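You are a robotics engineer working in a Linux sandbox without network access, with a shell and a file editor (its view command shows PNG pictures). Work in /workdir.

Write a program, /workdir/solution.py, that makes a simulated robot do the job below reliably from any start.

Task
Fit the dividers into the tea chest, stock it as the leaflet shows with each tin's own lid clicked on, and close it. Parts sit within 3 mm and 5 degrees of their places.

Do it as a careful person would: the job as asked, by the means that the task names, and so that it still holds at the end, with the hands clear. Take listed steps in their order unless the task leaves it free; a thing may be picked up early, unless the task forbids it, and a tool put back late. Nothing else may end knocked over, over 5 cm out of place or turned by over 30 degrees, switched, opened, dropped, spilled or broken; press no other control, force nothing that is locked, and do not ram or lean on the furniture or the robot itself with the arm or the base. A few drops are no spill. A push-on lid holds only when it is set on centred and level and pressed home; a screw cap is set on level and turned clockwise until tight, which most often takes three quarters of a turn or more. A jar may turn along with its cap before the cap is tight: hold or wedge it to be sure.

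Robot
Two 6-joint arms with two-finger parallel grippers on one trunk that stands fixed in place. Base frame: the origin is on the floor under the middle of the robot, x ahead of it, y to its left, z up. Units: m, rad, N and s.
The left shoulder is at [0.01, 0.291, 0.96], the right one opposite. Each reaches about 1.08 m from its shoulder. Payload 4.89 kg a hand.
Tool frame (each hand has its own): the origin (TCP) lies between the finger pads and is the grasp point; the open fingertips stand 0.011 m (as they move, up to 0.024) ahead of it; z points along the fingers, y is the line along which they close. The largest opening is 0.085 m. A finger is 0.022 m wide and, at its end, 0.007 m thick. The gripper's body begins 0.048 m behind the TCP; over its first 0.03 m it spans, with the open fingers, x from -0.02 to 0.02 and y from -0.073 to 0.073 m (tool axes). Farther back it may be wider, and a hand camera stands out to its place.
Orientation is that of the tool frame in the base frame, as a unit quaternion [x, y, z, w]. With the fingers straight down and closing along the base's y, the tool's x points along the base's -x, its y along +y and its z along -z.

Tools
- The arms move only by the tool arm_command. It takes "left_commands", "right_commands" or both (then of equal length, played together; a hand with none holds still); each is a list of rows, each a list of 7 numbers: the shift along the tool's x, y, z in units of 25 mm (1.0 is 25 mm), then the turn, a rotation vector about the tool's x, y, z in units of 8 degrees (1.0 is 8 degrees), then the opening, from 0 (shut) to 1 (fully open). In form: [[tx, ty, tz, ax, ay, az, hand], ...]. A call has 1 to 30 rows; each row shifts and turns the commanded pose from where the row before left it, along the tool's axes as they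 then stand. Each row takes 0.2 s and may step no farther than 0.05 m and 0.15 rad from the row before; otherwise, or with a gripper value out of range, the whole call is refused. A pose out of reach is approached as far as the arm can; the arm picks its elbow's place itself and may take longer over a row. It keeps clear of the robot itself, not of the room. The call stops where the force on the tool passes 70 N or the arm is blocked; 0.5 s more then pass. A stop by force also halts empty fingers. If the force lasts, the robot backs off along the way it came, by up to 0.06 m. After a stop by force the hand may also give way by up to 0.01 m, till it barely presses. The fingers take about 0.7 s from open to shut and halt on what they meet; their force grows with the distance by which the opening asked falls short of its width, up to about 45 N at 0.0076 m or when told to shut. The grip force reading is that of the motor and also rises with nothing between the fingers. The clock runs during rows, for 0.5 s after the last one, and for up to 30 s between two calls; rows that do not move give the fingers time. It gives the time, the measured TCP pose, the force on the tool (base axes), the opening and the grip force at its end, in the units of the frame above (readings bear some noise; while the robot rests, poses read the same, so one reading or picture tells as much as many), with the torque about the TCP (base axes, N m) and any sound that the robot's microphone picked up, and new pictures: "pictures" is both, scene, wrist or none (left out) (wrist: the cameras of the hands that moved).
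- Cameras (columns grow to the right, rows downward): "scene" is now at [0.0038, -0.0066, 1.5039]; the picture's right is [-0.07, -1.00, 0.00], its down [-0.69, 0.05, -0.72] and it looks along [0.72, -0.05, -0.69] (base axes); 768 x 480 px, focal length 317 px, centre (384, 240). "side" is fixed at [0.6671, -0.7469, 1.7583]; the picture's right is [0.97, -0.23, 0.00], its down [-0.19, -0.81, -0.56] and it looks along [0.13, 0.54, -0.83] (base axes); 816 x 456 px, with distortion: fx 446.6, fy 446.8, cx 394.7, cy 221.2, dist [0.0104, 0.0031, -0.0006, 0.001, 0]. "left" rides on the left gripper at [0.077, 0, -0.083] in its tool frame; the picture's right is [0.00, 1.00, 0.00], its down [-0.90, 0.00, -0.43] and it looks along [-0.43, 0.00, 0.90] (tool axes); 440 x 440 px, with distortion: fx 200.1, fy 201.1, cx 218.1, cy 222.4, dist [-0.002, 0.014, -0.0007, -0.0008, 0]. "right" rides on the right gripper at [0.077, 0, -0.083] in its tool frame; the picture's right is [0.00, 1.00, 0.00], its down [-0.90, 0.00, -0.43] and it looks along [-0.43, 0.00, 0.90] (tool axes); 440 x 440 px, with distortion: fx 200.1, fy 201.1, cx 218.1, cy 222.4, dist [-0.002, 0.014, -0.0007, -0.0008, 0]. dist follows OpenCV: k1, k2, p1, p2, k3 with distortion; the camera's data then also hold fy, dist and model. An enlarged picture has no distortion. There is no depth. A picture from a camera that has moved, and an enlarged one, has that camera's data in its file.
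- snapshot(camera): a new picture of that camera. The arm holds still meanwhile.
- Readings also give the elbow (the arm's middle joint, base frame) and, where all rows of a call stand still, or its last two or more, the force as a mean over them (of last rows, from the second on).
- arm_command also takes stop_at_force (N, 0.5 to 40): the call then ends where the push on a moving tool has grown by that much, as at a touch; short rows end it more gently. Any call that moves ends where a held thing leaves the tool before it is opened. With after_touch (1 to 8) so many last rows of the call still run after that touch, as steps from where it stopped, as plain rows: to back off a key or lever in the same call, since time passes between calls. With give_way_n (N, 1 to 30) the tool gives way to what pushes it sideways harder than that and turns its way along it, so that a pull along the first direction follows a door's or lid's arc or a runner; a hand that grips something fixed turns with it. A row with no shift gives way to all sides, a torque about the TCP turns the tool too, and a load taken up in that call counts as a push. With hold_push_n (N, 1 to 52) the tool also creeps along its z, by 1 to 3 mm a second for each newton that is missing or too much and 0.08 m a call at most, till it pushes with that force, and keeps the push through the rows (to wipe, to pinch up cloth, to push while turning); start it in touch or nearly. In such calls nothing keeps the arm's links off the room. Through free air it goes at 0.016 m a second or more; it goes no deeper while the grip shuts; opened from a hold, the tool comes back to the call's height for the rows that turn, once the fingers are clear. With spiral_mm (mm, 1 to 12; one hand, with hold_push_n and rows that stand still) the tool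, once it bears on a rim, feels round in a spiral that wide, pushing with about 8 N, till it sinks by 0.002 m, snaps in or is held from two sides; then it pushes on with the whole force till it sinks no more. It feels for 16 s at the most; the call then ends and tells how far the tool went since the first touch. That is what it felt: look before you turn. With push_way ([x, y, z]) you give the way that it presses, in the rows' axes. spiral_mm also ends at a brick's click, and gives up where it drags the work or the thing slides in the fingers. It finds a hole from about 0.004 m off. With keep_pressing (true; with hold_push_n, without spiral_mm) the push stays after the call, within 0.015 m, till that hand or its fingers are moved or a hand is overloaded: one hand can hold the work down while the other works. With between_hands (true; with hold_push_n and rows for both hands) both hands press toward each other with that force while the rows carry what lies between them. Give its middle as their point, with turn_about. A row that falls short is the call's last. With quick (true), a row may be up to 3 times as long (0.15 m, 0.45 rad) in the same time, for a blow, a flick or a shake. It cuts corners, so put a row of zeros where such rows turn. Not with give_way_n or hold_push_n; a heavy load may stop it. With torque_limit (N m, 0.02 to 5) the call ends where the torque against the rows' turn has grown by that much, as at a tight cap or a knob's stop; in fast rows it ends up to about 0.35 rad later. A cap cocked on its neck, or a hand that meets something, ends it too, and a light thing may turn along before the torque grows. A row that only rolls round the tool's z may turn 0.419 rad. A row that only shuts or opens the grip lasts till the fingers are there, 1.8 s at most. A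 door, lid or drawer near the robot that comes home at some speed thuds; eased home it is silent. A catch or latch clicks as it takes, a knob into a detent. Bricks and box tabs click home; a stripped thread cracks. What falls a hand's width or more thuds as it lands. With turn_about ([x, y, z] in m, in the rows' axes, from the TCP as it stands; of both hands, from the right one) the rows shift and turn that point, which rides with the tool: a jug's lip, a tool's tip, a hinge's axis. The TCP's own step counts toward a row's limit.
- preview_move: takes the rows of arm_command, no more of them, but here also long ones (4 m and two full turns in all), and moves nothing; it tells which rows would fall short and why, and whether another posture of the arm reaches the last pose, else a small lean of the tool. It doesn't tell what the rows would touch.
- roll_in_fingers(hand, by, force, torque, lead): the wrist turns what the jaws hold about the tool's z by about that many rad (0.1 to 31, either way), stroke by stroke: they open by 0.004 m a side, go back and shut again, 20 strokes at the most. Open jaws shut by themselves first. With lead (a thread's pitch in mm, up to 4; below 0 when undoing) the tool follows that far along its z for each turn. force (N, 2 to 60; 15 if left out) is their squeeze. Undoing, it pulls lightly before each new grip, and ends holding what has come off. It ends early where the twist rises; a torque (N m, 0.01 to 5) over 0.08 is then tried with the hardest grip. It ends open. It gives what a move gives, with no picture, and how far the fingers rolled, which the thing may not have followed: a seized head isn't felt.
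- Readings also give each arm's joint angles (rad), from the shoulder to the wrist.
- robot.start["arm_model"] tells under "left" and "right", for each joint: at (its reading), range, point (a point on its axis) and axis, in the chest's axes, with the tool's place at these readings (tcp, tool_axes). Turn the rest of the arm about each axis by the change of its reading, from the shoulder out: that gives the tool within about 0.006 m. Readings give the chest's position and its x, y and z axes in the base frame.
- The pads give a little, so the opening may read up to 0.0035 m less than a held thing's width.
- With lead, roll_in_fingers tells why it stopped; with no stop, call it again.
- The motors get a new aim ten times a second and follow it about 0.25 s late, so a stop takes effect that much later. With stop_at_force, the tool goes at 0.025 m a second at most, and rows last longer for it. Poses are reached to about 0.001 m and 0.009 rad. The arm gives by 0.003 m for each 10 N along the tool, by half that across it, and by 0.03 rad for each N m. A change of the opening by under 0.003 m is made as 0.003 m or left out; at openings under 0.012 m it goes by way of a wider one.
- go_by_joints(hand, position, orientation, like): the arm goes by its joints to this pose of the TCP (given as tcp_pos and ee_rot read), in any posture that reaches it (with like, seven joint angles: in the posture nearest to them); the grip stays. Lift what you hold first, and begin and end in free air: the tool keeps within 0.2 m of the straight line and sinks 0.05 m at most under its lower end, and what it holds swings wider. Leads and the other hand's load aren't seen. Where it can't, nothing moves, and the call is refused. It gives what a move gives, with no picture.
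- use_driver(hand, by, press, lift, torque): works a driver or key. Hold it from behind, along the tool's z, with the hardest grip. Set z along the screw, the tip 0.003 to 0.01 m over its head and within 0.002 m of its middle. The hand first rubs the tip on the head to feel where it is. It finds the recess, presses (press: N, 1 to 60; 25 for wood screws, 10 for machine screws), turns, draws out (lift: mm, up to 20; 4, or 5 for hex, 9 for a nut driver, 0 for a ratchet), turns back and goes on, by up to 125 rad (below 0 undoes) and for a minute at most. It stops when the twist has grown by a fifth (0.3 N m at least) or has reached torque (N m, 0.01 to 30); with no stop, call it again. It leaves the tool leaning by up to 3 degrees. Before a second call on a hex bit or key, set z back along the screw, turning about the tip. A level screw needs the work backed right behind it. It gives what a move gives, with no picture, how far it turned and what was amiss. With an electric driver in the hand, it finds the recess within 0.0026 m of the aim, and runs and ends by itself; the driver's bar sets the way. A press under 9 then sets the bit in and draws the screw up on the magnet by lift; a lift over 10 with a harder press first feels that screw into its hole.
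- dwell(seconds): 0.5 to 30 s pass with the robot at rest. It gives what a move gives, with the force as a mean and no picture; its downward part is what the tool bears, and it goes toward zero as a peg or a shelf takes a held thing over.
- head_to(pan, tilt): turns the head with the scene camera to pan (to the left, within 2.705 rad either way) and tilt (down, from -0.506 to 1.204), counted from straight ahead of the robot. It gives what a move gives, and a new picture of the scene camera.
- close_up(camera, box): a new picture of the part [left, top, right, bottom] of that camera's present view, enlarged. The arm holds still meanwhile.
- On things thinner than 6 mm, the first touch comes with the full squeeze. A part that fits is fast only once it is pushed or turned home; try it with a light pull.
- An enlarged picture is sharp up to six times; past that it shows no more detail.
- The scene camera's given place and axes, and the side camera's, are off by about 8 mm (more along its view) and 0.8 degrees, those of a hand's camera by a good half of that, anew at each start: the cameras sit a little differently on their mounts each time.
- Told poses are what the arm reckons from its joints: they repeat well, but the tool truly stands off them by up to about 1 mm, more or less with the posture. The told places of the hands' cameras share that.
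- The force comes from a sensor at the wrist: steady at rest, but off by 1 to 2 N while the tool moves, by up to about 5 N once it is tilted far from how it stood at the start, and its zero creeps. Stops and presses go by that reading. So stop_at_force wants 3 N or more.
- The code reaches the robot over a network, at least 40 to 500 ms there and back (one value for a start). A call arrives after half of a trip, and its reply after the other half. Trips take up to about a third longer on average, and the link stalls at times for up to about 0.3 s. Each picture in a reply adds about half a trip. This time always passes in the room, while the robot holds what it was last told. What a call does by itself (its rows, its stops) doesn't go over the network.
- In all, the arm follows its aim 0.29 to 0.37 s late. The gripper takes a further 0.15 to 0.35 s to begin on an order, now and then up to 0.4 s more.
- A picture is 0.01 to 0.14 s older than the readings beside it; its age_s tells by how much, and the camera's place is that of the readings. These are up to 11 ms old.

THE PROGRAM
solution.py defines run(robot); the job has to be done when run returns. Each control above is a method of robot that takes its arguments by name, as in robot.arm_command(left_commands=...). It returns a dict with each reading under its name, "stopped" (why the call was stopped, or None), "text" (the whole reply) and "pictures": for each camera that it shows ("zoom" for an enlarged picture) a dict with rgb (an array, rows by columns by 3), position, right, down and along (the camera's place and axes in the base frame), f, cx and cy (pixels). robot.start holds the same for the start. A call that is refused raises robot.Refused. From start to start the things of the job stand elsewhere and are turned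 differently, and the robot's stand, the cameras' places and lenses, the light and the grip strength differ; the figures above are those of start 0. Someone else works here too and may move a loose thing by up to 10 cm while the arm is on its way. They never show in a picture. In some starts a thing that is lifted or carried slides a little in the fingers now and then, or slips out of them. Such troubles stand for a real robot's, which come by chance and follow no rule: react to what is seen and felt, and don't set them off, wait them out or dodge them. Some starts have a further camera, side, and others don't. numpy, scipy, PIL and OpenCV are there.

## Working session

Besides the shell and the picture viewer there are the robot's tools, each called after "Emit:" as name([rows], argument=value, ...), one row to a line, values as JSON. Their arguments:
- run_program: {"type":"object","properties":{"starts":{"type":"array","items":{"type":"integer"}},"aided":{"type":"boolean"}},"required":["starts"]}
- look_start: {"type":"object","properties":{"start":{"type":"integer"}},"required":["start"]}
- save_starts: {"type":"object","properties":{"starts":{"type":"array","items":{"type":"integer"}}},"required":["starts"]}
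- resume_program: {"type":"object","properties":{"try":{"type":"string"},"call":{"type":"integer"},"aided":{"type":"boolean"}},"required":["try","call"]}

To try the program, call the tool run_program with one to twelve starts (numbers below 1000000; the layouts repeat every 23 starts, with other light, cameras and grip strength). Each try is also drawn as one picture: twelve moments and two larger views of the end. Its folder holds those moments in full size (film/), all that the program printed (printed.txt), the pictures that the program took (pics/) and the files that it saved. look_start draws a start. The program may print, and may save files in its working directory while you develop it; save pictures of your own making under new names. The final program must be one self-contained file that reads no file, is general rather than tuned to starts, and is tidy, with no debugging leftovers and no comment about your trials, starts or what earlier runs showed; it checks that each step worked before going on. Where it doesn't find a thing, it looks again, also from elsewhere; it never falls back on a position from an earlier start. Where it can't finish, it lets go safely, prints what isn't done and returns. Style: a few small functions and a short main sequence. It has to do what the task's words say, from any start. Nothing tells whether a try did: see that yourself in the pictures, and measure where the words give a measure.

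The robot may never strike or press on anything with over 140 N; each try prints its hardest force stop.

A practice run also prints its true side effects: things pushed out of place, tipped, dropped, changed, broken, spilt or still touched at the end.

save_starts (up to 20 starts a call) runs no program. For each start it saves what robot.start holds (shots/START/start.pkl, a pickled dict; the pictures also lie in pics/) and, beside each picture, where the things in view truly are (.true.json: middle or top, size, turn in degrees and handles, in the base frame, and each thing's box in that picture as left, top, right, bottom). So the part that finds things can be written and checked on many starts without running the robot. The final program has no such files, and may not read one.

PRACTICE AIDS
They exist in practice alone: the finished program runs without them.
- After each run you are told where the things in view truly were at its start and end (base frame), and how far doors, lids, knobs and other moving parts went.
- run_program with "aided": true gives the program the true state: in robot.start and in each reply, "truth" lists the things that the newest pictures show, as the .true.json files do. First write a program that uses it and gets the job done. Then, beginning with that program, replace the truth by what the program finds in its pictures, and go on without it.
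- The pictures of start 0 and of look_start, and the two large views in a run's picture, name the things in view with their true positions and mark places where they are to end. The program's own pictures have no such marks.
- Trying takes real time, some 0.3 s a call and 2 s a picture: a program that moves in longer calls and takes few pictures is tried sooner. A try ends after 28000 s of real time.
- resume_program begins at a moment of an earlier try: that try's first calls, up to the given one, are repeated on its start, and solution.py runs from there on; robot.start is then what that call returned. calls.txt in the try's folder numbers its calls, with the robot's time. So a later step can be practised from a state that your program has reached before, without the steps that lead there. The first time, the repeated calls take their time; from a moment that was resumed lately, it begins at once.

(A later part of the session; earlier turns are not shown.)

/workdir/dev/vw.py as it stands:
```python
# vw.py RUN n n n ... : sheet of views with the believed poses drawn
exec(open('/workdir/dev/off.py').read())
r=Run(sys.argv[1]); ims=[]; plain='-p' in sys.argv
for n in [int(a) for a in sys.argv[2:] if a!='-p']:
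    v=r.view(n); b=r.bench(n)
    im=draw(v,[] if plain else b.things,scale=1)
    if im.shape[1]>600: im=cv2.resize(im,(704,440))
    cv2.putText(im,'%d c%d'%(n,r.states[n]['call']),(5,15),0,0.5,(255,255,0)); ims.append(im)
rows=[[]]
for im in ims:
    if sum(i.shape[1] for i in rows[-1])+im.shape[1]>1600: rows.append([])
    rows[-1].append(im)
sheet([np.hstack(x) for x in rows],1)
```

```bash
cd /workdir && cat src/p4_arm.py src/p6_plan.py
```

```text
# ---------------------------------------------------------------- the arms

FULL_OPENING, CLEARANCE = 85.0, 14
HAND_BODY = [((-22, 22), (-75, 75), (-90, -48)),      # knuckles
             ((-45, 45), (-45, 45), (-200, -80)),     # body
             ((40, 102), (-26, 26), (-125, -78)),     # camera
             ((-59, -40), (-20, 20), (-127, -79))]    # plug
BODY_POINTS = np.concatenate([shell(*box, 13) for box in HAND_BODY])
JOINT_BALL = 62 * unit(shell((-1, 1), (-1, 1), (-1, 0), 0.5))


def fingertip(width):
    """How far the fingertips stand ahead of the TCP at this opening."""
    return np.sqrt(57.5 ** 2 - (width / 2 - 5.6) ** 2) - 33


def finger_boxes(width):
    """Pad, backing and link of both fingers, in the tool frame."""
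    y, z = width / 2, fingertip(width)
    one = [((-11, 11), (y, y + 7), (z - 37, z)), ((-7, 7), (y + 7, y + 12.5), (z - 45, z - 7)),
           ((-19, 19), (y, y + 35), (-60, z - 42))]
    return one + [(xs, (-ys[1], -ys[0]), zs) for xs, ys, zs in one]


def hand_points(width):
    fingers = [shell(*box, 9 if i % 3 == 2 else 3.7) for i, box in enumerate(finger_boxes(width))]
    return np.concatenate(fingers + [BODY_POINTS])


def hand_edges(width):
    """Few points that stand for the hand where it comes from above: the edges of its boxes."""
    points = []
    for i, box in enumerate(finger_boxes(width) + HAND_BODY):
        every = shell(*box, 4 if i in (0, 1, 3, 4) else 13)
        on_edge = ((every == every.min(0)) | (every == every.max(0))).sum(1) >= 2
        points.append(every[on_edge & (every[:, 2] > box[2][1] - (15 if i < 6 else 45))])
    return np.concatenate(points)


@lru_cache
def hand_shape(width, blocks=2):
    """The fingers and so many blocks of the hand's body."""
    return Shape([Part(np.ptp(box, axis=1), np.mean(box, axis=1)) for box in finger_boxes(width) + HAND_BODY[:blocks]], 99)


class Ground:
    """A height map of the things on the table, each grown sideways by a margin."""
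    LOW, HIGH = np.array([400, -800]), np.array([1350, 900])

    def __init__(self, things, margin):
        self.cell = 0.5 if margin < 4 else 2.0
        self.heights = np.zeros(((self.HIGH - self.LOW) / self.cell).astype(int)[::-1], np.float32)
        solids = [carried(t.pose, part.corners) for t in things for part in t.shape.parts]
        for corners in sorted(solids, key=lambda c: c[:, 2].max()):
            outline = cv2.convexHull(np.rint(16 * (corners[:, :2] - self.LOW) / self.cell).astype(np.int32))
            top = float(corners[:, 2].max())
            cv2.fillConvexPoly(self.heights, outline, top, shift=4)
            cv2.polylines(self.heights, [outline], True, top, max(1, round(2 * margin / self.cell)), shift=4)

    def cells(self, points):
        cell = np.rint((np.clip(points[..., :2], self.LOW, self.HIGH - 2) - self.LOW) / self.cell).astype(int)
        return cell[..., 1], cell[..., 0]

    def at(self, points):
        return self.heights[self.cells(points)]

    def lack(self, points):
        """How far each set of points has to rise to be clear."""
        return (self.at(points) - points[..., 2]).max(-1)


def sweep(A, B, turns=0, via=(0, 0, 0), spacing=8):
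    """Closely spaced poses from A to B: a turn about the vertical and a tilt, on a line bent by via."""
    D = B[:3, :3] @ A[:3, :3].T
    yaw = np.arctan2(D[1, 0] - D[0, 1], D[0, 0] + D[1, 1]) + 2 * np.pi * turns
    tilt = Rotation.from_matrix(pose(turn=-yaw * Z)[:3, :3] @ D).as_rotvec()
    a, b = A[:3, 3], B[:3, 3]
    n = max((length(b - a) + 2 * length(via)) / spacing, (abs(yaw) + length(tilt)) / 0.03, 1)
    t = np.linspace(0, 1, int(n) + 2)[:, None]
    path = pose(turn=t * yaw * Z) @ pose(turn=t * tilt) @ A
    path[:, :3, 3] = a + t * (b - a) + np.sin(np.pi * t) * via
    return path


class Arm:
    """One UR5e arm with its gripper."""

    def __init__(self, robot, side):
        self.robot, self.side, self.reading = robot, side, robot.start
        self.mirror = np.array([1, -1 if side == 'left' else 1, 1])
        self.base = 1000 * np.add(robot.start['chest position'], robot.start['arm_model'][side]['point'][0]) - TABLE_TOP
        self.home = pose(self.base + (400, -90 * self.mirror[1], 130)) @ DOWN
        self.width, self.snaps = FULL_OPENING, 0
        self.load = self.jaws = self.grip = None
        self.aim, self.eye = self.pose, Eye(robot, side, self)

    @property
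    def pose(self):
        return pose(1000 * np.array(self.reading[self.side + '_tcp_pos']) - TABLE_TOP,
                    Rotation.from_quat(self.reading[self.side + '_ee_rot']).as_rotvec())

    @property
    def opening(self):
        return 1000 * self.reading[self.side + '_opening']

    @property
    def lift(self):
        """The upward force on the tool, in N."""
        return self.reading[self.side + '_wrist_force'][2]

    @property
    def hand(self):
        return Thing('hand', hand_shape(max(0, round(self.opening))), pose=self.pose)

    def posture(self, T):
        """For tool poses: the strain (inf out of reach), the wrist's roll and the places of its last joints."""
        x, z = T[..., :3, 0] * self.mirror, T[..., :3, 2] * self.mirror
        wrist = (T[..., :3, 3] - self.base) * self.mirror - 242 * z
        pan = np.arctan2(wrist[..., 1], wrist[..., 0]) - np.arcsin(134 / np.maximum(length(wrist[..., :2]), 135))
        aside = np.stack([-np.sin(pan), np.cos(pan), 0 * pan], -1)
        back = unit(np.cross(aside, z))
        forearm = wrist + 100 * back - 134 * aside
        roll = np.arctan2((np.cross(back, x) * z).sum(-1), (back * x).sum(-1))
        reach = length(forearm)
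        able = (reach < 812) & (reach > 230) & (abs(roll) < 2.9) & (abs((aside * z).sum(-1)) < 0.95)
        strain = (np.maximum(reach - 785, 0) / 20) ** 2 + 3 * np.maximum(abs(roll) - 2.5, 0)
        joints = np.stack([wrist, wrist + 100 * back, forearm, 0.87 * forearm], -2)
        return np.where(able, strain, np.inf), roll, joints * self.mirror + self.base

    def lack(self, ground, T, points):
        """How far tool poses have to rise till these points of the tool and the wrist are clear."""
        balls = self.posture(T)[2][..., None, :] + JOINT_BALL
        return np.maximum(ground.lack(carried(T, points)), ground.lack(balls).max(-1))

    def route(self, start, goal, ground, points):
        """The cheapest way up, across and down, as legs of poses; None where there is none, unless it leads home."""
        inward = unit((self.base - (start + goal)[:3, 3] / 2) * (1, 1, 0))
        best, least = None, np.inf
        for bend, turns in grid((0, 60, 150), (0, 1, -1)):
            line = sweep(start, goal, turns, bend * inward)
            if abs(np.diff(self.posture(line)[1])).max() > 1:
                continue
            z, lack, steps = line[:, 2, 3], self.lack(ground, line, points) + CLEARANCE, np.arange(len(line))
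            for ramp in (1, 4):
                heights = (np.where(lack > 0, z + lack, -np.inf) - ramp * abs(steps - steps[:, None])).max(1)
                path = raised(line, np.maximum(heights - z, 0))
                strain = np.minimum(self.posture(path)[0], 99 if goal is self.home else np.inf)
                cost = 3 * max(lack.max(), 0) + bend + len(path) + 10 * ramp + 10 * strain.max() + strain.sum() / 10
                if cost < least:
                    best, least = [sweep(start, path[0]), path, sweep(path[-1], goal)], cost
        return best

    def send(self, rows, **options):
        self.reading = self.robot.arm_command(**{self.side + '_commands': rows}, **options)
        distance, angle = gap(self.pose, self.aim)
        if self.reading['stopped'] or 'hold_push_n' in options or distance > 1.6 or angle > 0.8:
            self.aim = self.pose
        self.snaps += any('heard' in line and 'snap' in line for line in self.reading['text'].splitlines())
        if self.load:
            self.load.pose = self.pose @ self.grip
            if 'left the tool' in (self.reading['stopped'] or '') or self.opening < max(self.jaws.width - 6, 2):
                slipped, self.load = self.load, None
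                raise Trouble(f'the {slipped.name} slipped out')
        return self.reading['stopped']

    def still(self, count):
        return [[0.0] * 6 + [float(self.width / FULL_OPENING)]] * count

    def rows(self, poses):
        """The rows that lead from the aim through the poses."""
        poses = np.array([self.aim, *poses])
        shifts, turns = (inv(poses[:-1]) @ poses[1:])[:, :3, 3] / 25, turn_between(poses[:-1], poses[1:]) / (8 * DEG)
        return np.column_stack([shifts, turns, np.full(len(turns), self.width / FULL_OPENING)]).tolist()

    def follow(self, legs, step, **options):
        """Moves along the legs, pausing at their ends; gives the reason where it was stopped."""
        stations = []
        for leg in legs:
            moved = length(np.diff(leg[:, :3, 3], axis=0)).max() / step
            turned = length(turn_between(leg[:-1], leg[1:])).max() / 0.12
            if (len(leg) - 1) * max(moved, turned) > 0.002:
                stride = max(1, int(1 / max(moved, turned)))
                stations += list(leg[stride:-1:stride]) + [leg[-1]] * 2
        for first in range(0, len(stations), 29):
            some = stations[first:first + 29]
            rows, self.aim = self.rows(some), some[-1]
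            if stopped := self.send(rows + self.still(1), **options):
                return stopped
        return None

    def go(self, goal):
        self.follow_through([sweep(self.aim, goal)])

    def follow_through(self, legs):
        if stopped := self.follow(legs, 25 if self.load else 40):
            raise Trouble(stopped)

    def feel(self, goal, force, via=()):
        """Goes slowly toward the goal till it touches something; gives how far short it ended."""
        stops = [self.aim, *via, goal]
        stopped = self.follow([sweep(A, B, spacing=3) for A, B in zip(stops, stops[1:])], 3, stop_at_force=force)
        if stopped and 'as much as was asked' not in stopped:
            raise Trouble(stopped)
        return gap(self.pose, goal)[0]

    def bear_down(self, force, motion=None):
        """Pushes straight down with the force, then makes the motion under it."""
        rows = self.still(8)
        if motion is not None:
            path = sweep(self.aim, motion @ self.aim, spacing=0.5)
            rows += self.rows(path[np.linspace(0, len(path) - 1, 11).astype(int)][1:]) + self.still(1)
        self.send(rows, hold_push_n=force, push_way=(-self.aim[2, :3]).tolist())

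    def set_width(self, width):
        self.width = float(np.clip(width, 0, FULL_OPENING))
        self.send(self.still(4))

    def release(self, width):
        self.load = None
        self.set_width(width)

    def outline(self):
        """Points on the hand and on what it holds, in the tool frame."""
        points = hand_points(max(self.opening, self.width, 0))
        if self.load:
            edges = np.concatenate([part.edges for part in self.load.shape.parts] + [self.load.shape.skin])
            points = np.concatenate([points, carried(self.grip, edges)])
        return points

    def ground(self, things):
        return Ground([thing for thing in things if thing is not self.load], 10)

    def above(self, T, things, least=0):
        """The pose drawn upward, in the plane between the jaws, till it is clear of the things."""
        way = unit(Z - T[2, 1] * T[:3, 1])
        poses = pose(np.outer(np.arange(least, 240, 3), way)) @ T
        clear = self.lack(self.ground(things), poses, self.outline()) <= -CLEARANCE
        return poses[clear.argmax() if clear.any() else -1]

    def travel(self, goal, things):
        """Goes over the things to the goal, by way of home if need be."""
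        ground, points = self.ground(things), self.outline()
        for stops in ([self.aim, goal], [self.aim, self.home, goal]):
            routes = [self.route(A, B, ground, points) for A, B in zip(stops, stops[1:])]
            if all(routes):
                return self.follow_through(sum(routes, []))
        raise NoRoom(f'no way for the {self.side} arm')

    def aims(self, target):
        """Tool poses at the target in many orientations, and a cost that is low for upright ones."""
        outward = np.arctan2(*(target - self.base)[1::-1]) / DEG
        swing, lean, yaw = grid(np.arange(-90, 91, 30), np.arange(0, 61, 6), np.arange(0, 360, 15)).T
        return pose(target) @ spin(Z, outward + swing) @ spin(Y, -lean) @ spin(Z, yaw) @ DOWN, lean / 20 + abs(swing) / 200

    def viewpoint(self, target, distance, things, liking=lambda T: 0):
        """A tool pose from which the hand's camera sees the target clear of the fingers."""
        T, cost = self.aims(target)
        T = T @ pose(-self.eye.mount[:3, 3] - distance * unit(Z - 0.14 * X))
        cost += self.posture(T)[0] + self.posture(raised(T, 40))[0] / 4 + liking(T)
        cost[(T[:, 2, 3] < 125) | (lacks(self, T, cost, self.ground(things), [FULL_OPENING]) > -20)] = np.inf
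        if not np.isfinite(cost.min()):
            raise NoRoom(f'no viewpoint for the {self.side} arm')
        return T[np.argmin(cost)]


# ---------------------------------------------------------------- planning

@lru_cache
def grasps(shape, jaws):
    """The tool poses, in the thing's frame, that hold it by these faces; and a cost that is low for a sure hold."""
    tip = fingertip(jaws.width) * Z
    tips = grid(jaws.places, [0], spread(jaws.zs[0] - 3, jaws.zs[1] + 3, np.clip(np.ptp(jaws.zs) / 14, 0.7, 2.5)))
    tools = (pose(tips)[:, None] @ spin(Y, jaws.leans) @ pose(-tip)).reshape(-1, 4, 4)
    face = grid(spread(*jaws.xs, 3), [0], spread(*jaws.zs, 1))
    on_pad = carried(inv(tools), face) - tip
    touching = (abs(on_pad[..., 0]) < 9.5) & (on_pad[..., 2] < 0)
    low, high = (np.where(touching[..., None], on_pad, none) for none in (99, -99))
    low, high = low.min(1), high.max(1)
    hold = np.minimum(length((high - low)[:, ::2]), -low[:, 2])
    good = (hold > min(6, 0.42 * np.ptp(jaws.zs))) & (low[:, 2] > -27)
    lever = abs(touching[good] @ face[:, 0]) / touching[good].sum(1)
    tools = (jaws.turns.reshape(-1, 1, 4, 4) @ tools[good]).reshape(-1, 4, 4)
    costs = 25 / np.minimum(hold[good], 20) + abs(low + high)[good, 0] / 28 + np.minimum(lever / 3, 3)
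    hand = hand_points(jaws.width + 4)
    hand = hand[length(hand) < 80]
    clear = [not any(part.holds(carried(T, hand), 1.5).any() for part in shape.parts) for T in tools]
    return tools[clear], np.resize(costs, len(tools))[clear]


def release_width(jaws):
    return max(jaws.width + 2.5, 14)


def reach_cost(arm, T, bottom):
    """The cost of bringing the tool to these poses, and of lifting from there what reaches down to bottom."""
    tilt = slope(-T[..., :3, 2])
    cost, able = np.full(tilt.shape, np.inf), tilt < 62
    cost[able] = (tilt[able] / 25) ** 2 + sum(arm.posture(raised(T[able], lift))[0] for lift in (0, max(105 - bottom, 30)))
    return cost


def lacks(arm, T, cost, ground, widths, limit=0):
    """How far the poses that are within reach have to rise to be clear at all the openings; exact up to the limit."""
    lack, able = np.full(cost.shape, np.inf), np.isfinite(cost)
    points = np.concatenate([hand_edges(width) for width in widths])
    tips = points[points[:, 2] > points[:, 2].max() - 0.1]
    lack[able] = ground.lack(carried(T[able], tips)) + 1.2
    able &= lack <= limit
    if able.any():
        lack[able] = np.concatenate([arm.lack(ground, some, points) + 1.2 for some in np.array_split(T[able], 1 + able.sum() // 500)])
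    return lack


@dataclass
class Plan:
    """How an arm takes a thing; grasp is the tool's pose in the thing's frame, final that it goes straight to its seat."""
    cost: float
    arm: Arm = None
    jaws: Jaws = None
    grasp: np.ndarray = None
    tool: np.ndarray = None
    opening: float = 0
    final: bool = False


class Planner:
    """Plans the handling of one thing among the others as they lie."""

    def __init__(self, bench, thing, without=()):
        self.bench, self.thing, self.shape, self.upright = bench, thing, thing.shape, slope(thing.pose[:3, 2]) < 45
        self.tight, self.wide = (Ground(bench.known(thing, bench.giver, *without), margin) for margin in (0.7, 4))
        self.room = cv2.distanceTransform(np.uint8(self.wide.heights == 0), cv2.DIST_L2, 3) * self.wide.cell
        self.seats = bench.chest.pose @ thing.seat @ self.shape.twins
        self.finisher = bench.nearer(self.seats[0, :3, 3])

    def takings(self, arm, jaws, way=0 * Z):
        """For each grasp: the cost, the tool's pose and the opening of the best way to take the thing by it."""
        tools, own = grasps(self.shape, jaws)
        T = pose(way) @ self.thing.pose @ self.shape.twins @ tools[:, None]
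        cost = own[:, None] + reach_cost(arm, T, self.thing.corners[:, 2].min()) + gap(arm.pose, T)[1] / 300
        if self.thing.host is self.bench.giver:
            cost[lacks(arm, T, cost, Ground([self.bench.giver], 4), [jaws.width + 16]) > 0] = np.inf
        openings = np.zeros(cost.shape)
        for play, ground, extra in ((16, self.wide, 0), (10, self.tight, 1.5), (4, self.tight, 2)):
            open_still = np.where(openings == 0, cost, np.inf)
            cost[openings == 0] += extra
            openings[lacks(arm, T, open_still, ground, (jaws.width, jaws.width + play)) <= 0] = jaws.width + play
        cost[openings == 0] = np.inf
        best = np.arange(len(T)), cost.argmin(1)
        return cost[best], T[best], openings[best]

    def placings(self, arm, jaws, tools, goals):
        """For each grasp: the cost of the best way to bring the thing to a goal, that goal, and the drop to it."""
        T, final = goals @ tools[:, None], goals is self.seats
        cost = reach_cost(arm, T, carried(goals[0], self.shape.corners)[:, 2].min()) + gap(arm.pose, T)[1] / 600
        if arm.load and length((self.thing.pose - goals[0])[:2, 3]) < 30:
            cost += 4 * (gap(arm.pose, T)[1] > 12)
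        ground, limit = self.tight if final else self.wide, self.shape.drop
        drop = np.maximum(lacks(arm, T, cost, ground, [release_width(jaws) - 1.5], limit), 0)
        cost += np.where(drop <= limit, 8 * (drop / limit) ** 2 + drop / (20 if final else 2), np.inf)
        best = np.arange(len(T)), cost.argmin(1)
        return cost[best], goals[best[1]], drop[best]

    def room_at(self, spots, rests):
        """For the thing at these spots, lying in these ways: the free room around it, and the points of its spine."""
        half = self.shape.parts[0].half
        spine = np.outer(spread(-1, 1, 0.25), (half[0] - half[1]) * X)
        points = spots[..., None, None, :] + carried(rests, spine)
        girth = length(self.shape.corners[:, None] - spine).min(1).max()
        return self.room[self.wide.cells(points)].min(-1) - girth, points

    def free_spots(self, arms, rests):
        """Finds room within reach of all these arms for the thing lying in these ways; gives the cost and the best poses."""
        spots = grid(np.arange(600, 1000, 12), np.arange(-450, 500, 12), [0])
        room, points = self.room_at(spots, rests)
        cost = length(spots - self.thing.at) / 300
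        cost += sum(np.maximum(length((spots - arm.base)[:, :2]) - 780, 0) ** 2 / 1500 for arm in arms)
        cost = cost[:, None] + np.maximum((40 if self.upright else 130) - room, 0) / 12 + 100 * (room < 8)
        cost += 200 * ~self.bench.on_table(points, 115).all(-1)
        return cost.min(), (pose(spots[cost.argmin(0)]) @ rests)[cost.min(0) < cost.min() + 2.5]

    def drag(self):
        """The shift along the table that runs into nothing and leaves the thing easiest to take; None where there is none."""
        here, rest = self.thing.at * (1, 1, 0), (pose(-self.thing.at) @ self.thing.pose)[None]
        ways = np.concatenate([ring(distance, 0) for distance in (45, 90, 135)])
        room, points = self.room_at(here + ways * spread(0, 1, 0.07)[:, None, None], rest)
        free = ((room.min(0) > np.minimum(room[0], 0) - 2) & self.bench.on_table(points[-1], 55).all(-1))[:, 0]
        costs = (length(ways) + 2 * length(here + ways - self.bench.nearer(here).base)) / 100 - np.minimum(room[-1, :, 0], 60) / 12
        costs = costs[free] + [min(self.effort(way), 50) for way in ways[free]]
        return ways[free][costs.argmin()] if free.any() else None

    def ways_on(self, arm, jaws):
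        """Where the arm may bring the thing, best first, as costs and poses.

        That is its seat; the table, upright, on its side or as it is; or, for a divider held flat, the other hand.
        """
        if jaws is not self.shape.jaws[0]:
            spot = self.free_spots(self.bench.arms, pose()[None])[1][0]
            yield 10, raised(spot, 170) @ spin(Z, [0, -25, 25]).repeat(2, 0) @ spin(X, -42 * arm.mirror[1]) @ spin(Z, [0, 180] * 3)
            rests = [(self.shape.rests[1], 40)]
        else:
            yield 0 if self.upright else np.inf, self.seats
            rests = list(zip(self.shape.rests, (4, 20)))
        twins = self.shape.twins[::max(1, len(self.shape.twins) // 4)]
        for rest, extra in rests + [(self.shape.standing(pose(-self.thing.at) @ self.thing.pose), 60)]:
            cost, spots = self.free_spots({arm, self.finisher}, spin(Z, range(0, 360, 15)) @ rest)
            yield cost + extra, (spots[:, None] @ twins).reshape(-1, 4, 4)

    def effort(self, way=0 * Z):
        """The least cost of taking the thing, once it is shifted that way."""
        return min(self.takings(arm, jaws, way)[0].min() for arm in self.bench.arms for jaws in self.shape.jaws)

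    def best(self):
        """The cheapest plan: straight to the seat, or else to a stop from where it is easier to get there."""
        best, jaws = Plan(np.inf), self.shape.jaws[0]
        tools, own = grasps(self.shape, jaws)
        last = (own + (slope(-tools[:, :3, 2]) / 25) ** 2 + self.placings(self.finisher, jaws, tools, self.seats)[0]).min()
        for arm in sorted((arm for arm in self.bench.arms if not arm.load), key=lambda arm: length(arm.base - self.thing.at)):
            for jaws in self.shape.jaws:
                costs, tools, openings = self.takings(arm, jaws)
                for extra, goals in self.ways_on(arm, jaws):
                    totals = costs + extra + (0 if goals is self.seats else last)
                    for some in np.array_split(np.argsort(totals), 1 + len(totals) // 100):
                        if totals[some[0]] >= best.cost:
                            break
                        totals[some] += self.placings(arm, jaws, grasps(self.shape, jaws)[0][some], goals)[0]
                        i = some[totals[some].argmin()]
                        if totals[i] < best.cost:
                            best = Plan(totals[i], arm, jaws, grasps(self.shape, jaws)[0][i], tools[i], openings[i], goals is self.seats)
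        if best.arm is None:
            raise NoRoom(f'no way to take the {self.thing.name}')
        return best

    def onward(self, arm, direct):
        """For the held thing: the tool's pose in which to let it go, its drop, and whether that is the direct way on."""
        grasp = inv(arm.grip)
        for way, (_, goals) in enumerate(self.ways_on(arm, arm.jaws)):
            if way or direct:
                cost, goal, drop = self.placings(arm, arm.jaws, grasp[None], goals)
                if np.isfinite(cost[0]):
                    return raised(goal[0] @ grasp, drop[0]), drop[0], not way
        raise Trouble(f'no way to set the {self.thing.name} down')
```

```bash
cd /workdir && ls runs | tail -12 && cat dev/hook.py | head -150 && cat dev/ev dev/lg
```

```text
020_start63
020_start64
021_start65
021_start66
021_start67
021_start68
021_start69
021_start70
021_start71
021_start72
021_start73
021_start74


# ================================================================ dev hook
import time as _time, pickle as _pickle, traceback as _tb, os as _os
np.set_printoptions(precision=1, suppress=True, linewidth=200)
_log = open('log.txt', 'w'); _S = dict(calls=0, pics=0, t=0, truth={}, bench=None, depth=0)
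def log(*a): print('%4d %6.1f' % (_S['calls'], _S['t']), '  ' * _S['depth'], *a, file=_log, flush=True)
def _p(T):
    if T is None: return 'None'
    return '[%.1f %.1f %.1f yaw %.1f tilt %.1f]' % (*T[:3, 3], np.arctan2(T[1, 0], T[0, 0]) / DEG, slope(T[:3, 2]))
def _true(thing):
    c = [t for t in _S['truth'].get('all', []) if thing.name.rstrip(' 123') == t['name']]
    if not c or thing.pose is None: return ''
    t = min(c, key=lambda t: length(1000 * np.array(t['centre']) - TABLE_TOP - thing.at))
    return 'TRUE %s yaw %s tilt %s' % (1000 * np.array(t['centre']) - TABLE_TOP, t.get('yaw'), t.get('tilt'))
class _Robot:
    def __init__(s, r): s._r = r; s.start = r.start; s.Refused = r.Refused
    def __getattr__(s, name):
        f = getattr(s._r, name)
        def g(**k):
            r = f(**k); _S['calls'] += 1; _S['t'] = r.get('t', _S['t']); _S['pics'] += len(r.get('pictures') or {})
            if r.get('truth'): _S['truth']['all'] = r['truth']
            if r.get('stopped'): log('STOP', r['stopped'][:95], r.get('left_wrist_force'), r.get('right_wrist_force'))
            for line in r['text'].splitlines():
                if line.startswith('heard'): log(line)
            return r
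        return g
def _wrap(owner, name, before=None, after=None):
    f = owner[name] if isinstance(owner, dict) else getattr(owner, name)
    def g(*a, **k):
        if before: log(name, before(*a, **k))
        _S['depth'] += bool(before)
        try: r = f(*a, **k)
        except Trouble as e: log(name, 'TROUBLE', e); raise
        finally: _S['depth'] -= bool(before)
        if after: log(name, '->', after(r, *a, **k))
        return r
    owner.__setitem__(name, g) if isinstance(owner, dict) else setattr(owner, name, g)
def _state(bench):
    return dict(things=[{k: ((bench.things.index(v) if v in bench.things[:20] else None) if isinstance(v, Thing) else v) for k, v in vars(t).items() if k != 'shape'} for t in bench.things[:20]], table=bench.table, room=bench.room.pose,
                 eyes=[(e.error, e.table, e.mount) for e in [bench.head] + [a.eye for a in bench.arms]], widths=[a.width for a in bench.arms],
                 arms=[({k: v for k, v in a.reading.items() if k.startswith(a.side)}, a.load and bench.things.index(a.load), a.grip) for a in bench.arms])
def _save(bench, thing):
    _pickle.dump({**_state(bench), 'thing': bench.things.index(thing)}, open('state_%04d.pkl' % _S['calls'], 'wb'))
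    return thing.name + ' cpu %.0f pics %d' % (_time.process_time(), _S['pics'])
_views = open('views.pkl', 'wb'); _look = Bench.look
def _looked(b, eye, points):
    v = _look(b, eye, points); v.n = _S['n'] = _S.get('n', -1) + 1
    _pickle.dump({**_state(b), 'eye': eye.name, 'truth': _S['truth'].get('all'), 'call': _S['calls']}, _views); _views.flush()
    return v
Bench.look = _looked
_G = globals()
_wrap(_G, 'fit', _save)
_wrap(_G, 'find_again', _save)
_wrap(_G, 'make_room', lambda b, t: t.name)
_wrap(_G, 'review', lambda b, t: '')
_wrap(_G, 'hand_over', lambda b, a: a.side)
_wrap(_G, 'free_hands', lambda b: '')
_wrap(_G, 'solve_mounts', None, lambda r, T, s: '%s n %d' % (_p(r), len(s)))
_wrap(_G, 'mark_votes', None, lambda r, *a: r.round(2).tolist())
_wrap(_G, 'take', lambda b, t: t.name + _p(t.pose), lambda r, b, t: 'opening %.1f force %.1f grip %s' % (r.arm.opening, r.arm.reading[r.arm.side + '_grip_force'], _p(r.arm.grip)))
_wrap(_G, 'set_down', lambda b, a, f: a.load.name)
_wrap(_G, 'press', lambda b, t, p, f, d=None: '%s at %s force %d drag %s' % (t.name, (inv(t.pose) @ pose(p))[:3, 3], f, d is not None and (carried(d, p[None])[0] - p, round(gap(d, pose())[1], 1))))
def _fault(r, b, t):
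    seat = nearest_twin(t, b.chest.pose @ t.seat); d = (carried(t.pose, t.shape.top) - carried(seat, t.shape.top)) @ b.chest.pose[:3, :3]
    tr = [x for x in _S['truth'].get('all', []) if x['name'] == 'tea chest']; me = [x for x in _S['truth'].get('all', []) if x['name'] == t.name.rstrip(' 123')]; true = ''
    if tr and me:
        me = min(me, key=lambda x: length(1000 * np.array(x['centre']) - TABLE_TOP - t.at))
        true = 'TRUE %s t%s' % (1000 * (np.array(me['centre']) - tr[0]['centre']) @ b.chest.pose[:3, :3] - t.seat[:3, 3], me.get('tilt'))
    return '%s off %s proud %.1f turn %.1f %s %s' % (t.name, d.mean(0), d[:, 2].max(), gap(t.pose, seat)[1], 'PUSH' if r else 'ok', true)
_wrap(_G, 'remedy', None, _fault)
_wrap(Planner, 'best', None, lambda r, s: '%s cost %.1f tilt %.0f open %.0f final %s' % (r.arm.side, r.cost, slope(-r.tool[:3, 2]), r.opening, r.final))
_wrap(Planner, 'onward', None, lambda r, s, *a: 'tool %s drop %.1f final %s' % (_p(r[0] @ DOWN), r[1], r[2]))
_wrap(Arm, 'feel', None, lambda r, a, g, f, via=(): 'short %.1f err %s %.2f F %s twist %.2f' % (r, (a.pose - g)[:3, 3], gap(a.pose, g)[1], a.reading[a.side + '_wrist_force'], a.twist))
Arm.twist = property(lambda a: a.pose[:3, 1] @ a.reading[a.side + '_wrist_torque'])
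_wrap(_G, 'hover', None, lambda r, b, a, f: 'F %s twist %.2f' % (a.reading[a.side + '_wrist_force'], a.twist))
_wrap(Bench, 'survey', lambda b, **k: '', lambda r, b, **k: [t.name for t in b.things if t.pose is None])
_wrap(Bench, 'seek', lambda b, t, *a: t.name + str(a), lambda r, b, t, *a: _p(t.pose) + _true(t))
_sighting = sighting
def sighting(thing, T, views, *a, **k):
    r = _sighting(thing, T, views, *a, **k)
    if any(v.eye.arm for v in views): log('  see', [v.n for v in views], thing.name, _p(r.pose), 'moved %.1f %.1f' % gap(T, r.pose), 'fill %.2f edges %.2f' % (r.fill, r.edges), _true(Thing(thing.name, None, pose=r.pose)))
    return r
_check_grip = check_grip
def check_grip(b, arm, *a):
    old = arm.grip; r = _check_grip(b, arm, *a); R = arm.grip[:3, :3] @ old[:3, :3].T
    log('grip change', (arm.grip - old)[:3, 3], 'turn %.1f slid %.1f' % (np.arctan2(R[0, 2], R[0, 0]) / DEG, r)); return r
_run = run
def run(robot):
    robot = _Robot(robot)
    try:
        if RESUME:
            st = _pickle.load(open(RESUME, 'rb')); _S['calls'] = int(RESUME[-8:-4])
            first = _pickle.load(open('/workdir/shots/0/start.pkl', 'rb'))
            now = robot.dwell(seconds=0.5); _S['calls'] += 0
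            pics = {n: robot.snapshot(camera=n)['pictures'][n] for n in ('scene', 'left', 'right')}
            robot.start = {**first, **now, 'pictures': pics}
            bench = Bench(robot); bench.table = st['table']; bench.room = Thing('room', room_shape(*(bench.table[0] + 25), bench.table[1, 0] + 90), pose=st['room'])
            for t, d in zip(bench.things, st['things']):
                vars(t).update({k: x for k, x in d.items() if k != 'colour'}); t.host = None if d['host'] is None else bench.things[d['host']]
            for e, v in zip([bench.head] + [a.eye for a in bench.arms], st['eyes']): e.error, e.table, e.mount = v
            for a, w in zip(bench.arms, st['widths']): a.width = w
            resumed(bench, bench.things[st['thing']])
        elif DRILL:
            drill(robot)
        else:
            _run(robot)
    except Exception:
        log(_tb.format_exc()); print(_tb.format_exc().splitlines()[-1])
    log('END cpu %.0f pics %d' % (_time.process_time(), _S['pics']))
def _attempt(f, bench, *a):
    try: f(bench, *a); log('DRILL OK')
    except Trouble as e:
        log('DRILL FAILED', e)
        try: free_hands(bench)
        except Trouble: pass
def _topple(bench, thing):
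    log('DRILL topple', thing.name); bench.survey()
    if thing in bench.dividers:
        arm = take(bench, thing).arm
        spot = Planner(bench, thing).free_spots(bench.arms, spin(Z, range(0, 360, 30)))[1]
        tools = raised(spot, 55) @ spin(X, 25) @ inv(arm.grip)
        arm.travel(tools[(arm.posture(tools)[0] + gap(arm.pose, tools)[1] / 200).argmin()], bench.known())
        arm.release(40); arm.go(arm.above(arm.pose, bench.known(), 50))
    else:
        thing.pose = thing.pose @ spin(X, 180)
        for _ in range(1 + (thing.shape is LID or _rng.random() < 0.3)):
            set_down(bench, take(bench, thing).arm, False)
    find_again(bench, thing)
_rng = np.random.default_rng(_os.getpid()); _send = Arm.send; _dropped = set()
def _sent(arm, rows, **k):
    t = arm.load
    if DRILL == 'drops' and t and len(rows) > 8 and not k and t.name not in _dropped:
        _dropped.add(t.name)
        if _rng.random() < 0.4:
            n = int(_rng.integers(2, len(rows) - 2)); log('DRILL drop', t.name, 'row', n, 'of', len(rows))
            arm.load, arm.width = None, min(arm.opening + 14, 85); arm.aim = arm.home
            _send(arm, rows[:n] + [r[:6] + [arm.width / 85] for r in rows[n:n + 3]]); arm.aim = arm.pose
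            t.pose = arm.pose @ arm.grip; raise Trouble('drill drop')
    return _send(arm, rows, **k)
Arm.send = _sent
def drill(robot):
    bench = Bench(robot); prepare(bench); (tins, lids), cartons = lay_out(bench)
    if DRILL == 'drops':
        for t in bench.dividers + tins: _attempt(fit, bench, t)
        for t, l in zip(tins, lids): _attempt(close_tin, bench, t, l)
        for t in cartons: _attempt(fit, bench, t)
        _attempt(review, bench, lids + cartons); _attempt(fit, bench, bench.cover)
    else:
        i = int(_rng.integers(4))
#!/bin/bash
# ev RUN [from to]: notable events
awk -v a=${2:-0} -v b=${3:-99999} '$1+0>=a && $1+0<=b || $1!~/^[0-9]+$/' /workdir/runs/$1*/log.txt | grep -hE "DRILL drop|DRILL FAIL|TROUBLE|PUSH|make_room|hand_over [lr]|seek ->|END|left the tool|Error|Trouble|solve_mounts -> None|find_again [a-z]" | grep -vE "(set_down|best|send|hand_over|fit|find_again|free_hands) TROUBLE|STOP" | sed -E 's/^ *([0-9]+) +[0-9.]+ +/\1 /; s/ +/ /g; s/tea bag //; s/ cpu [0-9]+ pics [0-9]+$//; s/ yaw / y/g; s/ tilt / t/g' | cut -c1-130
#!/bin/bash
# lg RUN from to [grep -v pattern]
awk -v a=${2:-0} -v b=${3:-99999} '$1+0>=a && $1+0<=b || $1!~/^[0-9]+$/' /workdir/runs/$1*/log.txt | grep -vE "${4:-NOTHING}" | sed -E 's/^ *([0-9]+) +[0-9.]+ +/\1 /; s/ tilt 0\.0//g; s/ tilt 0$//; s/stopped in row ([0-9]+) \([a-z ]+\): /r\1 /; s/the force on the tool changed by as much as was asked; the comma/touch/; s/ +/ /g; s/final True/F/; s/tea bag //; s/ yaw / y/g; s/ tilt / t/g' | cut -c1-${W:-170}
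```

```bash
cd /workdir && for s in 65 66 67 68 69 70 71 72 73 74; do echo "== $s"; awk '/fit tea chest lid/{f=1} f' runs/021_start$s/log.txt | awk '/set_down tea chest lid/{g=1} /feel/{if(g)exit} g' | grep -E "see|grip" | sed -E 's/^ *([0-9]+) +[0-9.]+ +/\1 /; s/ +/ /g' | cut -c1-130; awk '/fit tea chest lid/{f=1} f' runs/021_start$s/log.txt | grep -E "remedy|TROUBLE" | sed -E 's/^ *([0-9]+) +[0-9.]+ +/\1 /; s/ +/ /g' | cut -c1-110; done
```

```text
== 65
583 seek tea chest lid(array([892.4, 397.8, 61.9]),)
589 see [252, 253, 254] tea chest lid [933.0 419.0 17.6 yaw -32.5 tilt 0.2] moved 4.3 0.3 fill 0.76 edges 0.53 
589 see [252, 253, 254] tea chest lid [933.0 419.0 17.6 yaw -32.5 tilt 0.2] moved 4.3 0.3 fill 0.76 edges 0.53 
589 see [252, 253, 254] tea chest lid [842.1 74.5 80.9 yaw 17.8 tilt 3.1] moved 6.4 3.1 fill 0.13 edges 0.50 
589 see [252, 253, 254] tea chest lid [842.3 74.4 76.0 yaw 17.9 tilt 1.3] moved 11.1 1.3 fill 0.23 edges 0.52 
589 see [252, 253, 254] tea chest lid [933.1 419.0 17.0 yaw -32.4 tilt 0.0] moved 0.2 0.1 fill 0.75 edges 0.53 
589 seek -> [933.1 419.0 17.0 yaw -32.4 tilt 0.0]
592 see [255] tea chest lid [932.9 419.9 17.0 yaw -32.4 tilt 0.0] moved 0.9 0.0 fill 0.54 edges 0.68 
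594 see [256, 257] tea chest lid [933.0 419.9 17.0 yaw -32.4 tilt 0.0] moved 0.9 0.0 fill 0.60 edges 0.50 
594 see [256, 257] tea chest lid [933.0 419.9 17.0 yaw -32.4 tilt 0.0] moved 5.2 0.2 fill 0.60 edges 0.50 
594 see [256, 257] tea chest lid [933.0 419.9 17.0 yaw -32.4 tilt 0.0] moved 5.2 0.2 fill 0.60 edges 0.50 
594 see [256, 257] tea chest lid [933.0 419.9 17.0 yaw -32.5 tilt 0.0] moved 5.2 0.3 fill 0.60 edges 0.50 
594 see [256, 257] tea chest lid [933.0 419.9 17.0 yaw -32.4 tilt 0.0] moved 5.2 0.3 fill 0.60 edges 0.50 
579 hover TROUBLE the tea chest lid slipped out
579 set_down TROUBLE the tea chest lid slipped out
616 remedy -> tea chest lid off [ 3.6 -0.3 1.5] proud 4.5 turn 1.3 PUSH 
631 remedy -> tea chest lid off [ 1.3 -0. -0.7] proud 0.3 turn 0.6 ok 
== 66
674 see [264] tea chest [812.6 148.1 37.0 yaw -89.3 tilt 0.0] moved 2.3 0.7 fill 0.42 edges 0.64 
676 see [265, 266] tea chest [811.1 150.6 37.0 yaw -90.0 tilt 0.0] moved 0.5 0.0 fill 0.67 edges 0.73 
677 see [267] tea chest lid [810.1 150.5 106.5 yaw -89.9 tilt 0.4] moved 0.1 0.0 fill 0.63 edges 0.61 
677 grip change [ 0.9 0.6 -0.1] turn -0.1 slid 1.2
691 remedy -> tea chest lid off [1.6 2.7 1.4] proud 4.0 turn 1.5 PUSH 
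706 remedy -> tea chest lid off [1. 2.3 1.6] proud 4.0 turn 1.3 PUSH 
721 remedy -> tea chest lid off [ 0.7 1. -1.3] proud -0.5 turn 0.3 ok 
== 67
564 see [231] tea chest [832.8 76.7 37.0 yaw -97.0 tilt 0.0] moved 0.6 0.1 fill 0.45 edges 0.59 
566 see [232, 233] tea chest [832.8 76.6 37.0 yaw -97.0 tilt 0.0] moved 0.5 0.1 fill 0.69 edges 0.71 
567 see [234] tea chest lid [831.2 76.2 107.0 yaw -97.0 tilt 0.1] moved 0.1 0.0 fill 0.70 edges 0.70 
567 grip change [-0.1 -0.6 0.3] turn 0.0 slid 0.7
581 remedy -> tea chest lid off [-0.3 -0.9 -1.2] proud -0.9 turn 0.2 ok 
== 68
570 see [248] tea chest [825.2 75.0 37.0 yaw -179.8 tilt 0.0] moved 2.9 0.1 fill -0.39 edges 0.60 
572 see [249, 250] tea chest [823.0 75.1 37.0 yaw -179.9 tilt 0.0] moved 0.8 0.1 fill 0.68 edges 0.65 
572 see [249, 250] tea chest [697.2 72.0 37.0 yaw 2.1 tilt 0.0] moved 5.8 0.9 fill -0.05 edges 0.16 
572 see [249, 250] tea chest [696.9 71.9 37.0 yaw 2.2 tilt 0.0] moved 5.5 1.0 fill -0.04 edges 0.15 
572 see [249, 250] tea chest [697.1 72.1 37.0 yaw 2.0 tilt 0.0] moved 5.5 0.8 fill -0.05 edges 0.16 
572 see [249, 250] tea chest [697.3 72.1 37.0 yaw 2.1 tilt 0.0] moved 5.8 0.8 fill -0.05 edges 0.16 
573 see [251] tea chest lid [823.3 76.3 108.7 yaw -179.8 tilt 0.3] moved 0.3 0.1 fill 0.52 edges 0.64 
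573 grip change [ 1.1 0.7 -0.1] turn -0.3 slid 1.7
587 remedy -> tea chest lid off [-0.6 -1. -1.6] proud -0.3 turn 0.7 ok 
== 69
633 see [280] tea chest [789.2 68.9 37.0 yaw -10.6 tilt 0.0] moved 1.0 0.1 fill 0.44 edges 0.64 
635 see [281, 282] tea chest [790.7 68.5 37.0 yaw -10.6 tilt 0.0] moved 0.9 0.2 fill 0.69 edges 0.65 
635 see [281, 282] tea chest [664.8 78.1 37.0 yaw 177.5 tilt 0.0] moved 6.5 2.3 fill 0.30 edges 0.15 
635 see [281, 282] tea chest [660.2 92.6 37.0 yaw 169.7 tilt 0.0] moved 15.8 5.5 fill 0.28 edges 0.23 
635 see [281, 282] tea chest [664.8 76.8 37.0 yaw 177.8 tilt 0.0] moved 6.4 2.7 fill 0.29 edges 0.16 
635 see [281, 282] tea chest [657.8 93.1 37.0 yaw 169.6 tilt 0.0] moved 16.2 5.5 fill 0.29 edges 0.24 
636 see [283] tea chest lid [789.8 68.8 107.9 yaw -10.5 tilt 0.4] moved 0.1 0.1 fill 0.70 edges 0.63 
636 grip change [-0.5 0.1 0.1] turn 0.1 slid 0.7
650 remedy -> tea chest lid off [-1.3 0.2 -0.2] proud 0.1 turn 0.2 ok 
== 70
555 see [250] tea chest [877.9 135.8 37.0 yaw 76.5 tilt 0.0] moved 0.4 0.0 fill 0.61 edges 0.74 
556 see [251] tea chest lid [877.6 136.2 109.8 yaw -103.6 tilt 0.4] moved 0.5 0.1 fill 0.71 edges 0.70 
556 grip change [ 0.9 0.8 -0.1] turn -0.3 slid 1.6
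570 remedy -> tea chest lid off [ 0.7 -1. -0.6] proud -0.4 turn 0.1 ok 
== 71
646 see [287] tea chest [735.7 53.4 37.0 yaw 139.1 tilt 0.0] moved 0.0 0.0 fill 0.00 edges 0.00 
648 see [288, 289] tea chest [736.1 54.7 37.0 yaw 138.8 tilt 0.0] moved 1.3 0.3 fill 0.82 edges 0.71 
649 see [290] tea chest lid [737.4 53.1 106.7 yaw -41.0 tilt 0.4] moved 0.2 0.1 fill 0.74 edges 0.73 
649 grip change [ 0.1 -0.2 0.2] turn 0.3 slid 0.6
626 take TROUBLE the tea chest lid is not where it was
661 remedy -> tea chest lid off [-1.4 -0.6 0.5] proud 1.8 turn 0.5 ok 
== 72
545 see [214] tea chest [745.6 222.4 37.0 yaw 82.3 tilt 0.0] moved 0.0 0.0 fill 0.00 edges 0.00 
547 see [215, 216] tea chest [745.7 222.6 37.0 yaw 82.3 tilt 0.0] moved 0.3 0.0 fill 0.71 edges 0.76 
548 see [217] tea chest lid [746.5 222.5 107.3 yaw -97.8 tilt 0.2] moved 0.1 0.1 fill 0.72 edges 0.73 
548 grip change [ 0.1 -0. -0.3] turn 0.0 slid 0.4
562 remedy -> tea chest lid off [ 0.4 -1. -1. ] proud -0.7 turn 0.1 ok 
== 73
623 see [255] tea chest [911.2 45.9 37.0 yaw -99.4 tilt 0.0] moved 0.4 0.0 fill 0.47 edges 0.60 
625 see [256, 257] tea chest [911.1 45.4 37.0 yaw -99.3 tilt 0.0] moved 0.5 0.1 fill 0.68 edges 0.69 
625 see [256, 257] tea chest [971.7 -35.1 37.0 yaw -38.9 tilt 0.0] moved 5.1 0.9 fill 0.33 edges 0.11 
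625 see [256, 257] tea chest [971.1 -38.8 37.0 yaw -49.0 tilt 0.0] moved 8.8 9.3 fill 0.24 edges 0.15 
625 see [256, 257] tea chest [933.4 181.2 37.0 yaw 80.7 tilt 0.0] moved 7.1 0.3 fill -0.15 edges 0.19 
625 see [256, 257] tea chest [933.8 184.1 37.0 yaw 80.7 tilt 0.0] moved 8.7 0.3 fill -0.23 edges 0.19 
626 see [258] tea chest lid [910.9 45.6 106.7 yaw -99.2 tilt 0.2] moved 0.1 0.1 fill 0.64 edges 0.66 
626 grip change [-0. -0.1 -0.2] turn -0.1 slid 0.4
640 remedy -> tea chest lid off [-0. -0.1 -0.8] proud -0.5 turn 0.2 ok 
== 74
520 see [220] tea chest [807.8 197.4 37.0 yaw -90.5 tilt 0.0] moved 0.3 0.0 fill 0.26 edges 0.75 
522 see [221, 222] tea chest [807.9 198.0 37.0 yaw -90.5 tilt 0.0] moved 0.6 0.0 fill 0.62 edges 0.77 
523 see [223] tea chest lid [807.8 198.5 107.3 yaw -90.8 tilt 0.4] moved 0.1 0.1 fill 0.67 edges 0.70 
523 grip change [0.2 0.7 0.6] turn -0.4 slid 1.5
537 remedy -> tea chest lid off [ 0.4 0.1 -1.2] proud -0.9 turn 0.3 ok 
```

```bash
cd /workdir && W=150 dev/lg 021_start71 618 645 'NOTHING'
```

```text
618 see [274] tea chest [735.7 53.4 37.0 y139.1] moved 0.1 0.0 fill 0.54 edges 0.73 
619 see [273, 275] blue tin lid [782.9 -24.7 61.6 y93.3 t0.5] moved 3.2 1.5 fill 0.96 edges 0.83 
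619 remedy -> blue tin lid off [ 0.2 -0.9 -0.8] proud -0.7 turn 0.9 ok 
619 remedy -> green tin lid off [-1.5 0.9 -0.5] proud 0.1 turn 1.5 ok 
619 remedy -> red tin lid off [-0.6 -1. -0.8] proud -0.4 turn 0.9 ok 
619 remedy -> yellow tin lid off [-1.5 -1. -0.6] proud -0.1 turn 1.2 ok 
619 remedy -> orange carton off [0.1 1.3 0.7] proud 1.3 turn 1.0 ok 
619 remedy -> teal carton off [ 0.9 -0.4 0.6] proud 0.9 turn 0.7 ok 
619 remedy -> white carton off [0.5 1.5 0.5] proud 0.9 turn 0.9 ok 
619 remedy -> purple carton off [-0.3 -1.3 0.3] proud 0.5 turn 2.0 ok 
619 fit tea chest lid cpu 282 pics 278
619 survey 
621 survey -> []
621 take tea chest lid[870.2 450.4 17.0 y107.9]
621 best -> left cost 2.1 t0 open 40 F
624 see [277] tea chest lid [867.2 449.8 17.0 y107.8] moved 3.1 0.2 fill 0.08 edges 0.21 
626 see [278, 279] tea chest lid [867.9 447.3 17.0 y107.8] moved 3.9 0.1 fill 0.08 edges 0.14 
626 see [278, 279] tea chest lid [846.1 505.7 17.0 y107.4] moved 3.6 0.2 fill 0.64 edges 0.39 
626 see [278, 279] tea chest lid [846.1 505.7 17.0 y107.4] moved 3.6 0.2 fill 0.64 edges 0.39 
626 see [278, 279] tea chest lid [849.1 506.8 17.0 y-72.4] moved 0.5 0.0 fill 0.71 edges 0.34 
626 see [278, 279] tea chest lid [846.1 505.7 17.0 y-72.6] moved 3.7 0.1 fill 0.64 edges 0.39 
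626 see [278, 279] tea chest lid [811.7 435.6 17.0 y17.3] moved 0.9 0.0 fill 0.24 edges 0.14 
626 see [278, 279] tea chest lid [812.3 430.1 17.0 y19.6] moved 6.4 2.2 fill 0.21 edges 0.13 
626 take TROUBLE the tea chest lid is not where it was
626 find_again tea chest lid cpu 287 pics 282
626 free_hands 
629 survey 
630 survey -> ['tea chest lid']
630 seek tea chest lid(array([870.2, 450.4, 17. ]),)
636 see [281, 282, 283] tea chest lid [849.6 504.0 17.5 y-72.4 t0.8] moved 2.9 1.2 fill 0.79 edges 0.49 
636 see [281, 282, 283] tea chest lid [849.6 504.0 17.4 y-72.4 t0.8] moved 2.9 1.2 fill 0.79 edges 0.49 
636 see [281, 282, 283] tea chest lid [729.6 46.2 76.8 y138.1 t2.3] moved 13.9 2.5 fill -0.08 edges 0.60 
636 see [281, 282, 283] tea chest lid [738.7 65.6 84.6 y136.9 t3.9] moved 12.8 4.5 fill 0.31 edges 0.37 
636 see [281, 282, 283] tea chest lid [849.9 503.8 17.0 y-72.4] moved 0.3 0.0 fill 0.79 edges 0.48 
636 seek -> [849.9 503.8 17.0 y-72.4]
636 take tea chest lid[849.9 503.8 17.0 y-72.4]
636 best -> left cost 2.2 t0 open 40 F
639 see [284] tea chest lid [850.1 503.1 17.0 y-72.4] moved 0.7 0.0 fill 0.78 edges 0.49 
641 see [285, 286] tea chest lid [850.0 503.1 17.0 y-72.4] moved 0.7 0.0 fill 0.77 edges 0.32 
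641 see [285, 286] tea chest lid [850.0 503.1 17.0 y107.6] moved 0.9 0.0 fill 0.77 edges 0.32 
641 see [285, 286] tea chest lid [850.0 503.1 17.0 y107.6] moved 0.9 0.0 fill 0.77 edges 0.32 
641 see [285, 286] tea chest lid [850.0 503.1 17.0 y107.6] moved 0.9 0.0 fill 0.77 edges 0.32 
641 see [285, 286] tea chest lid [850.0 503.1 17.0 y107.6] moved 0.9 0.0 fill 0.77 edges 0.32 
641 see [285, 286] tea chest lid [811.3 434.2 17.0 y17.7] moved 5.3 0.2 fill 0.32 edges 0.15 
641 see [285, 286] tea chest lid [811.3 434.1 17.0 y17.7] moved 5.3 0.2 fill 0.32 edges 0.16 
641 best -> left cost 2.1 t0 open 40 F
643 feel -> short 1.5 err [ 1.4 -0.2 0.4] 0.12 F [-0.7, 1.1, -0.1] twist 0.10
644 take -> opening 23.6 force 29.1 grip [0.1 -0.0 28.5 y-30.0 t180.0]
644 set_down tea chest lid
644 onward -> tool [735.7 53.5 115.5 y109.1] drop 0.0 F
```

```bash
cd /workdir && python3 dev/vw.py 021_start71 284 281 -p && python3 -c "
from PIL import Image; im=Image.open('/tmp/a.png'); print(im.size)"
```

```text
(880, 440)
```

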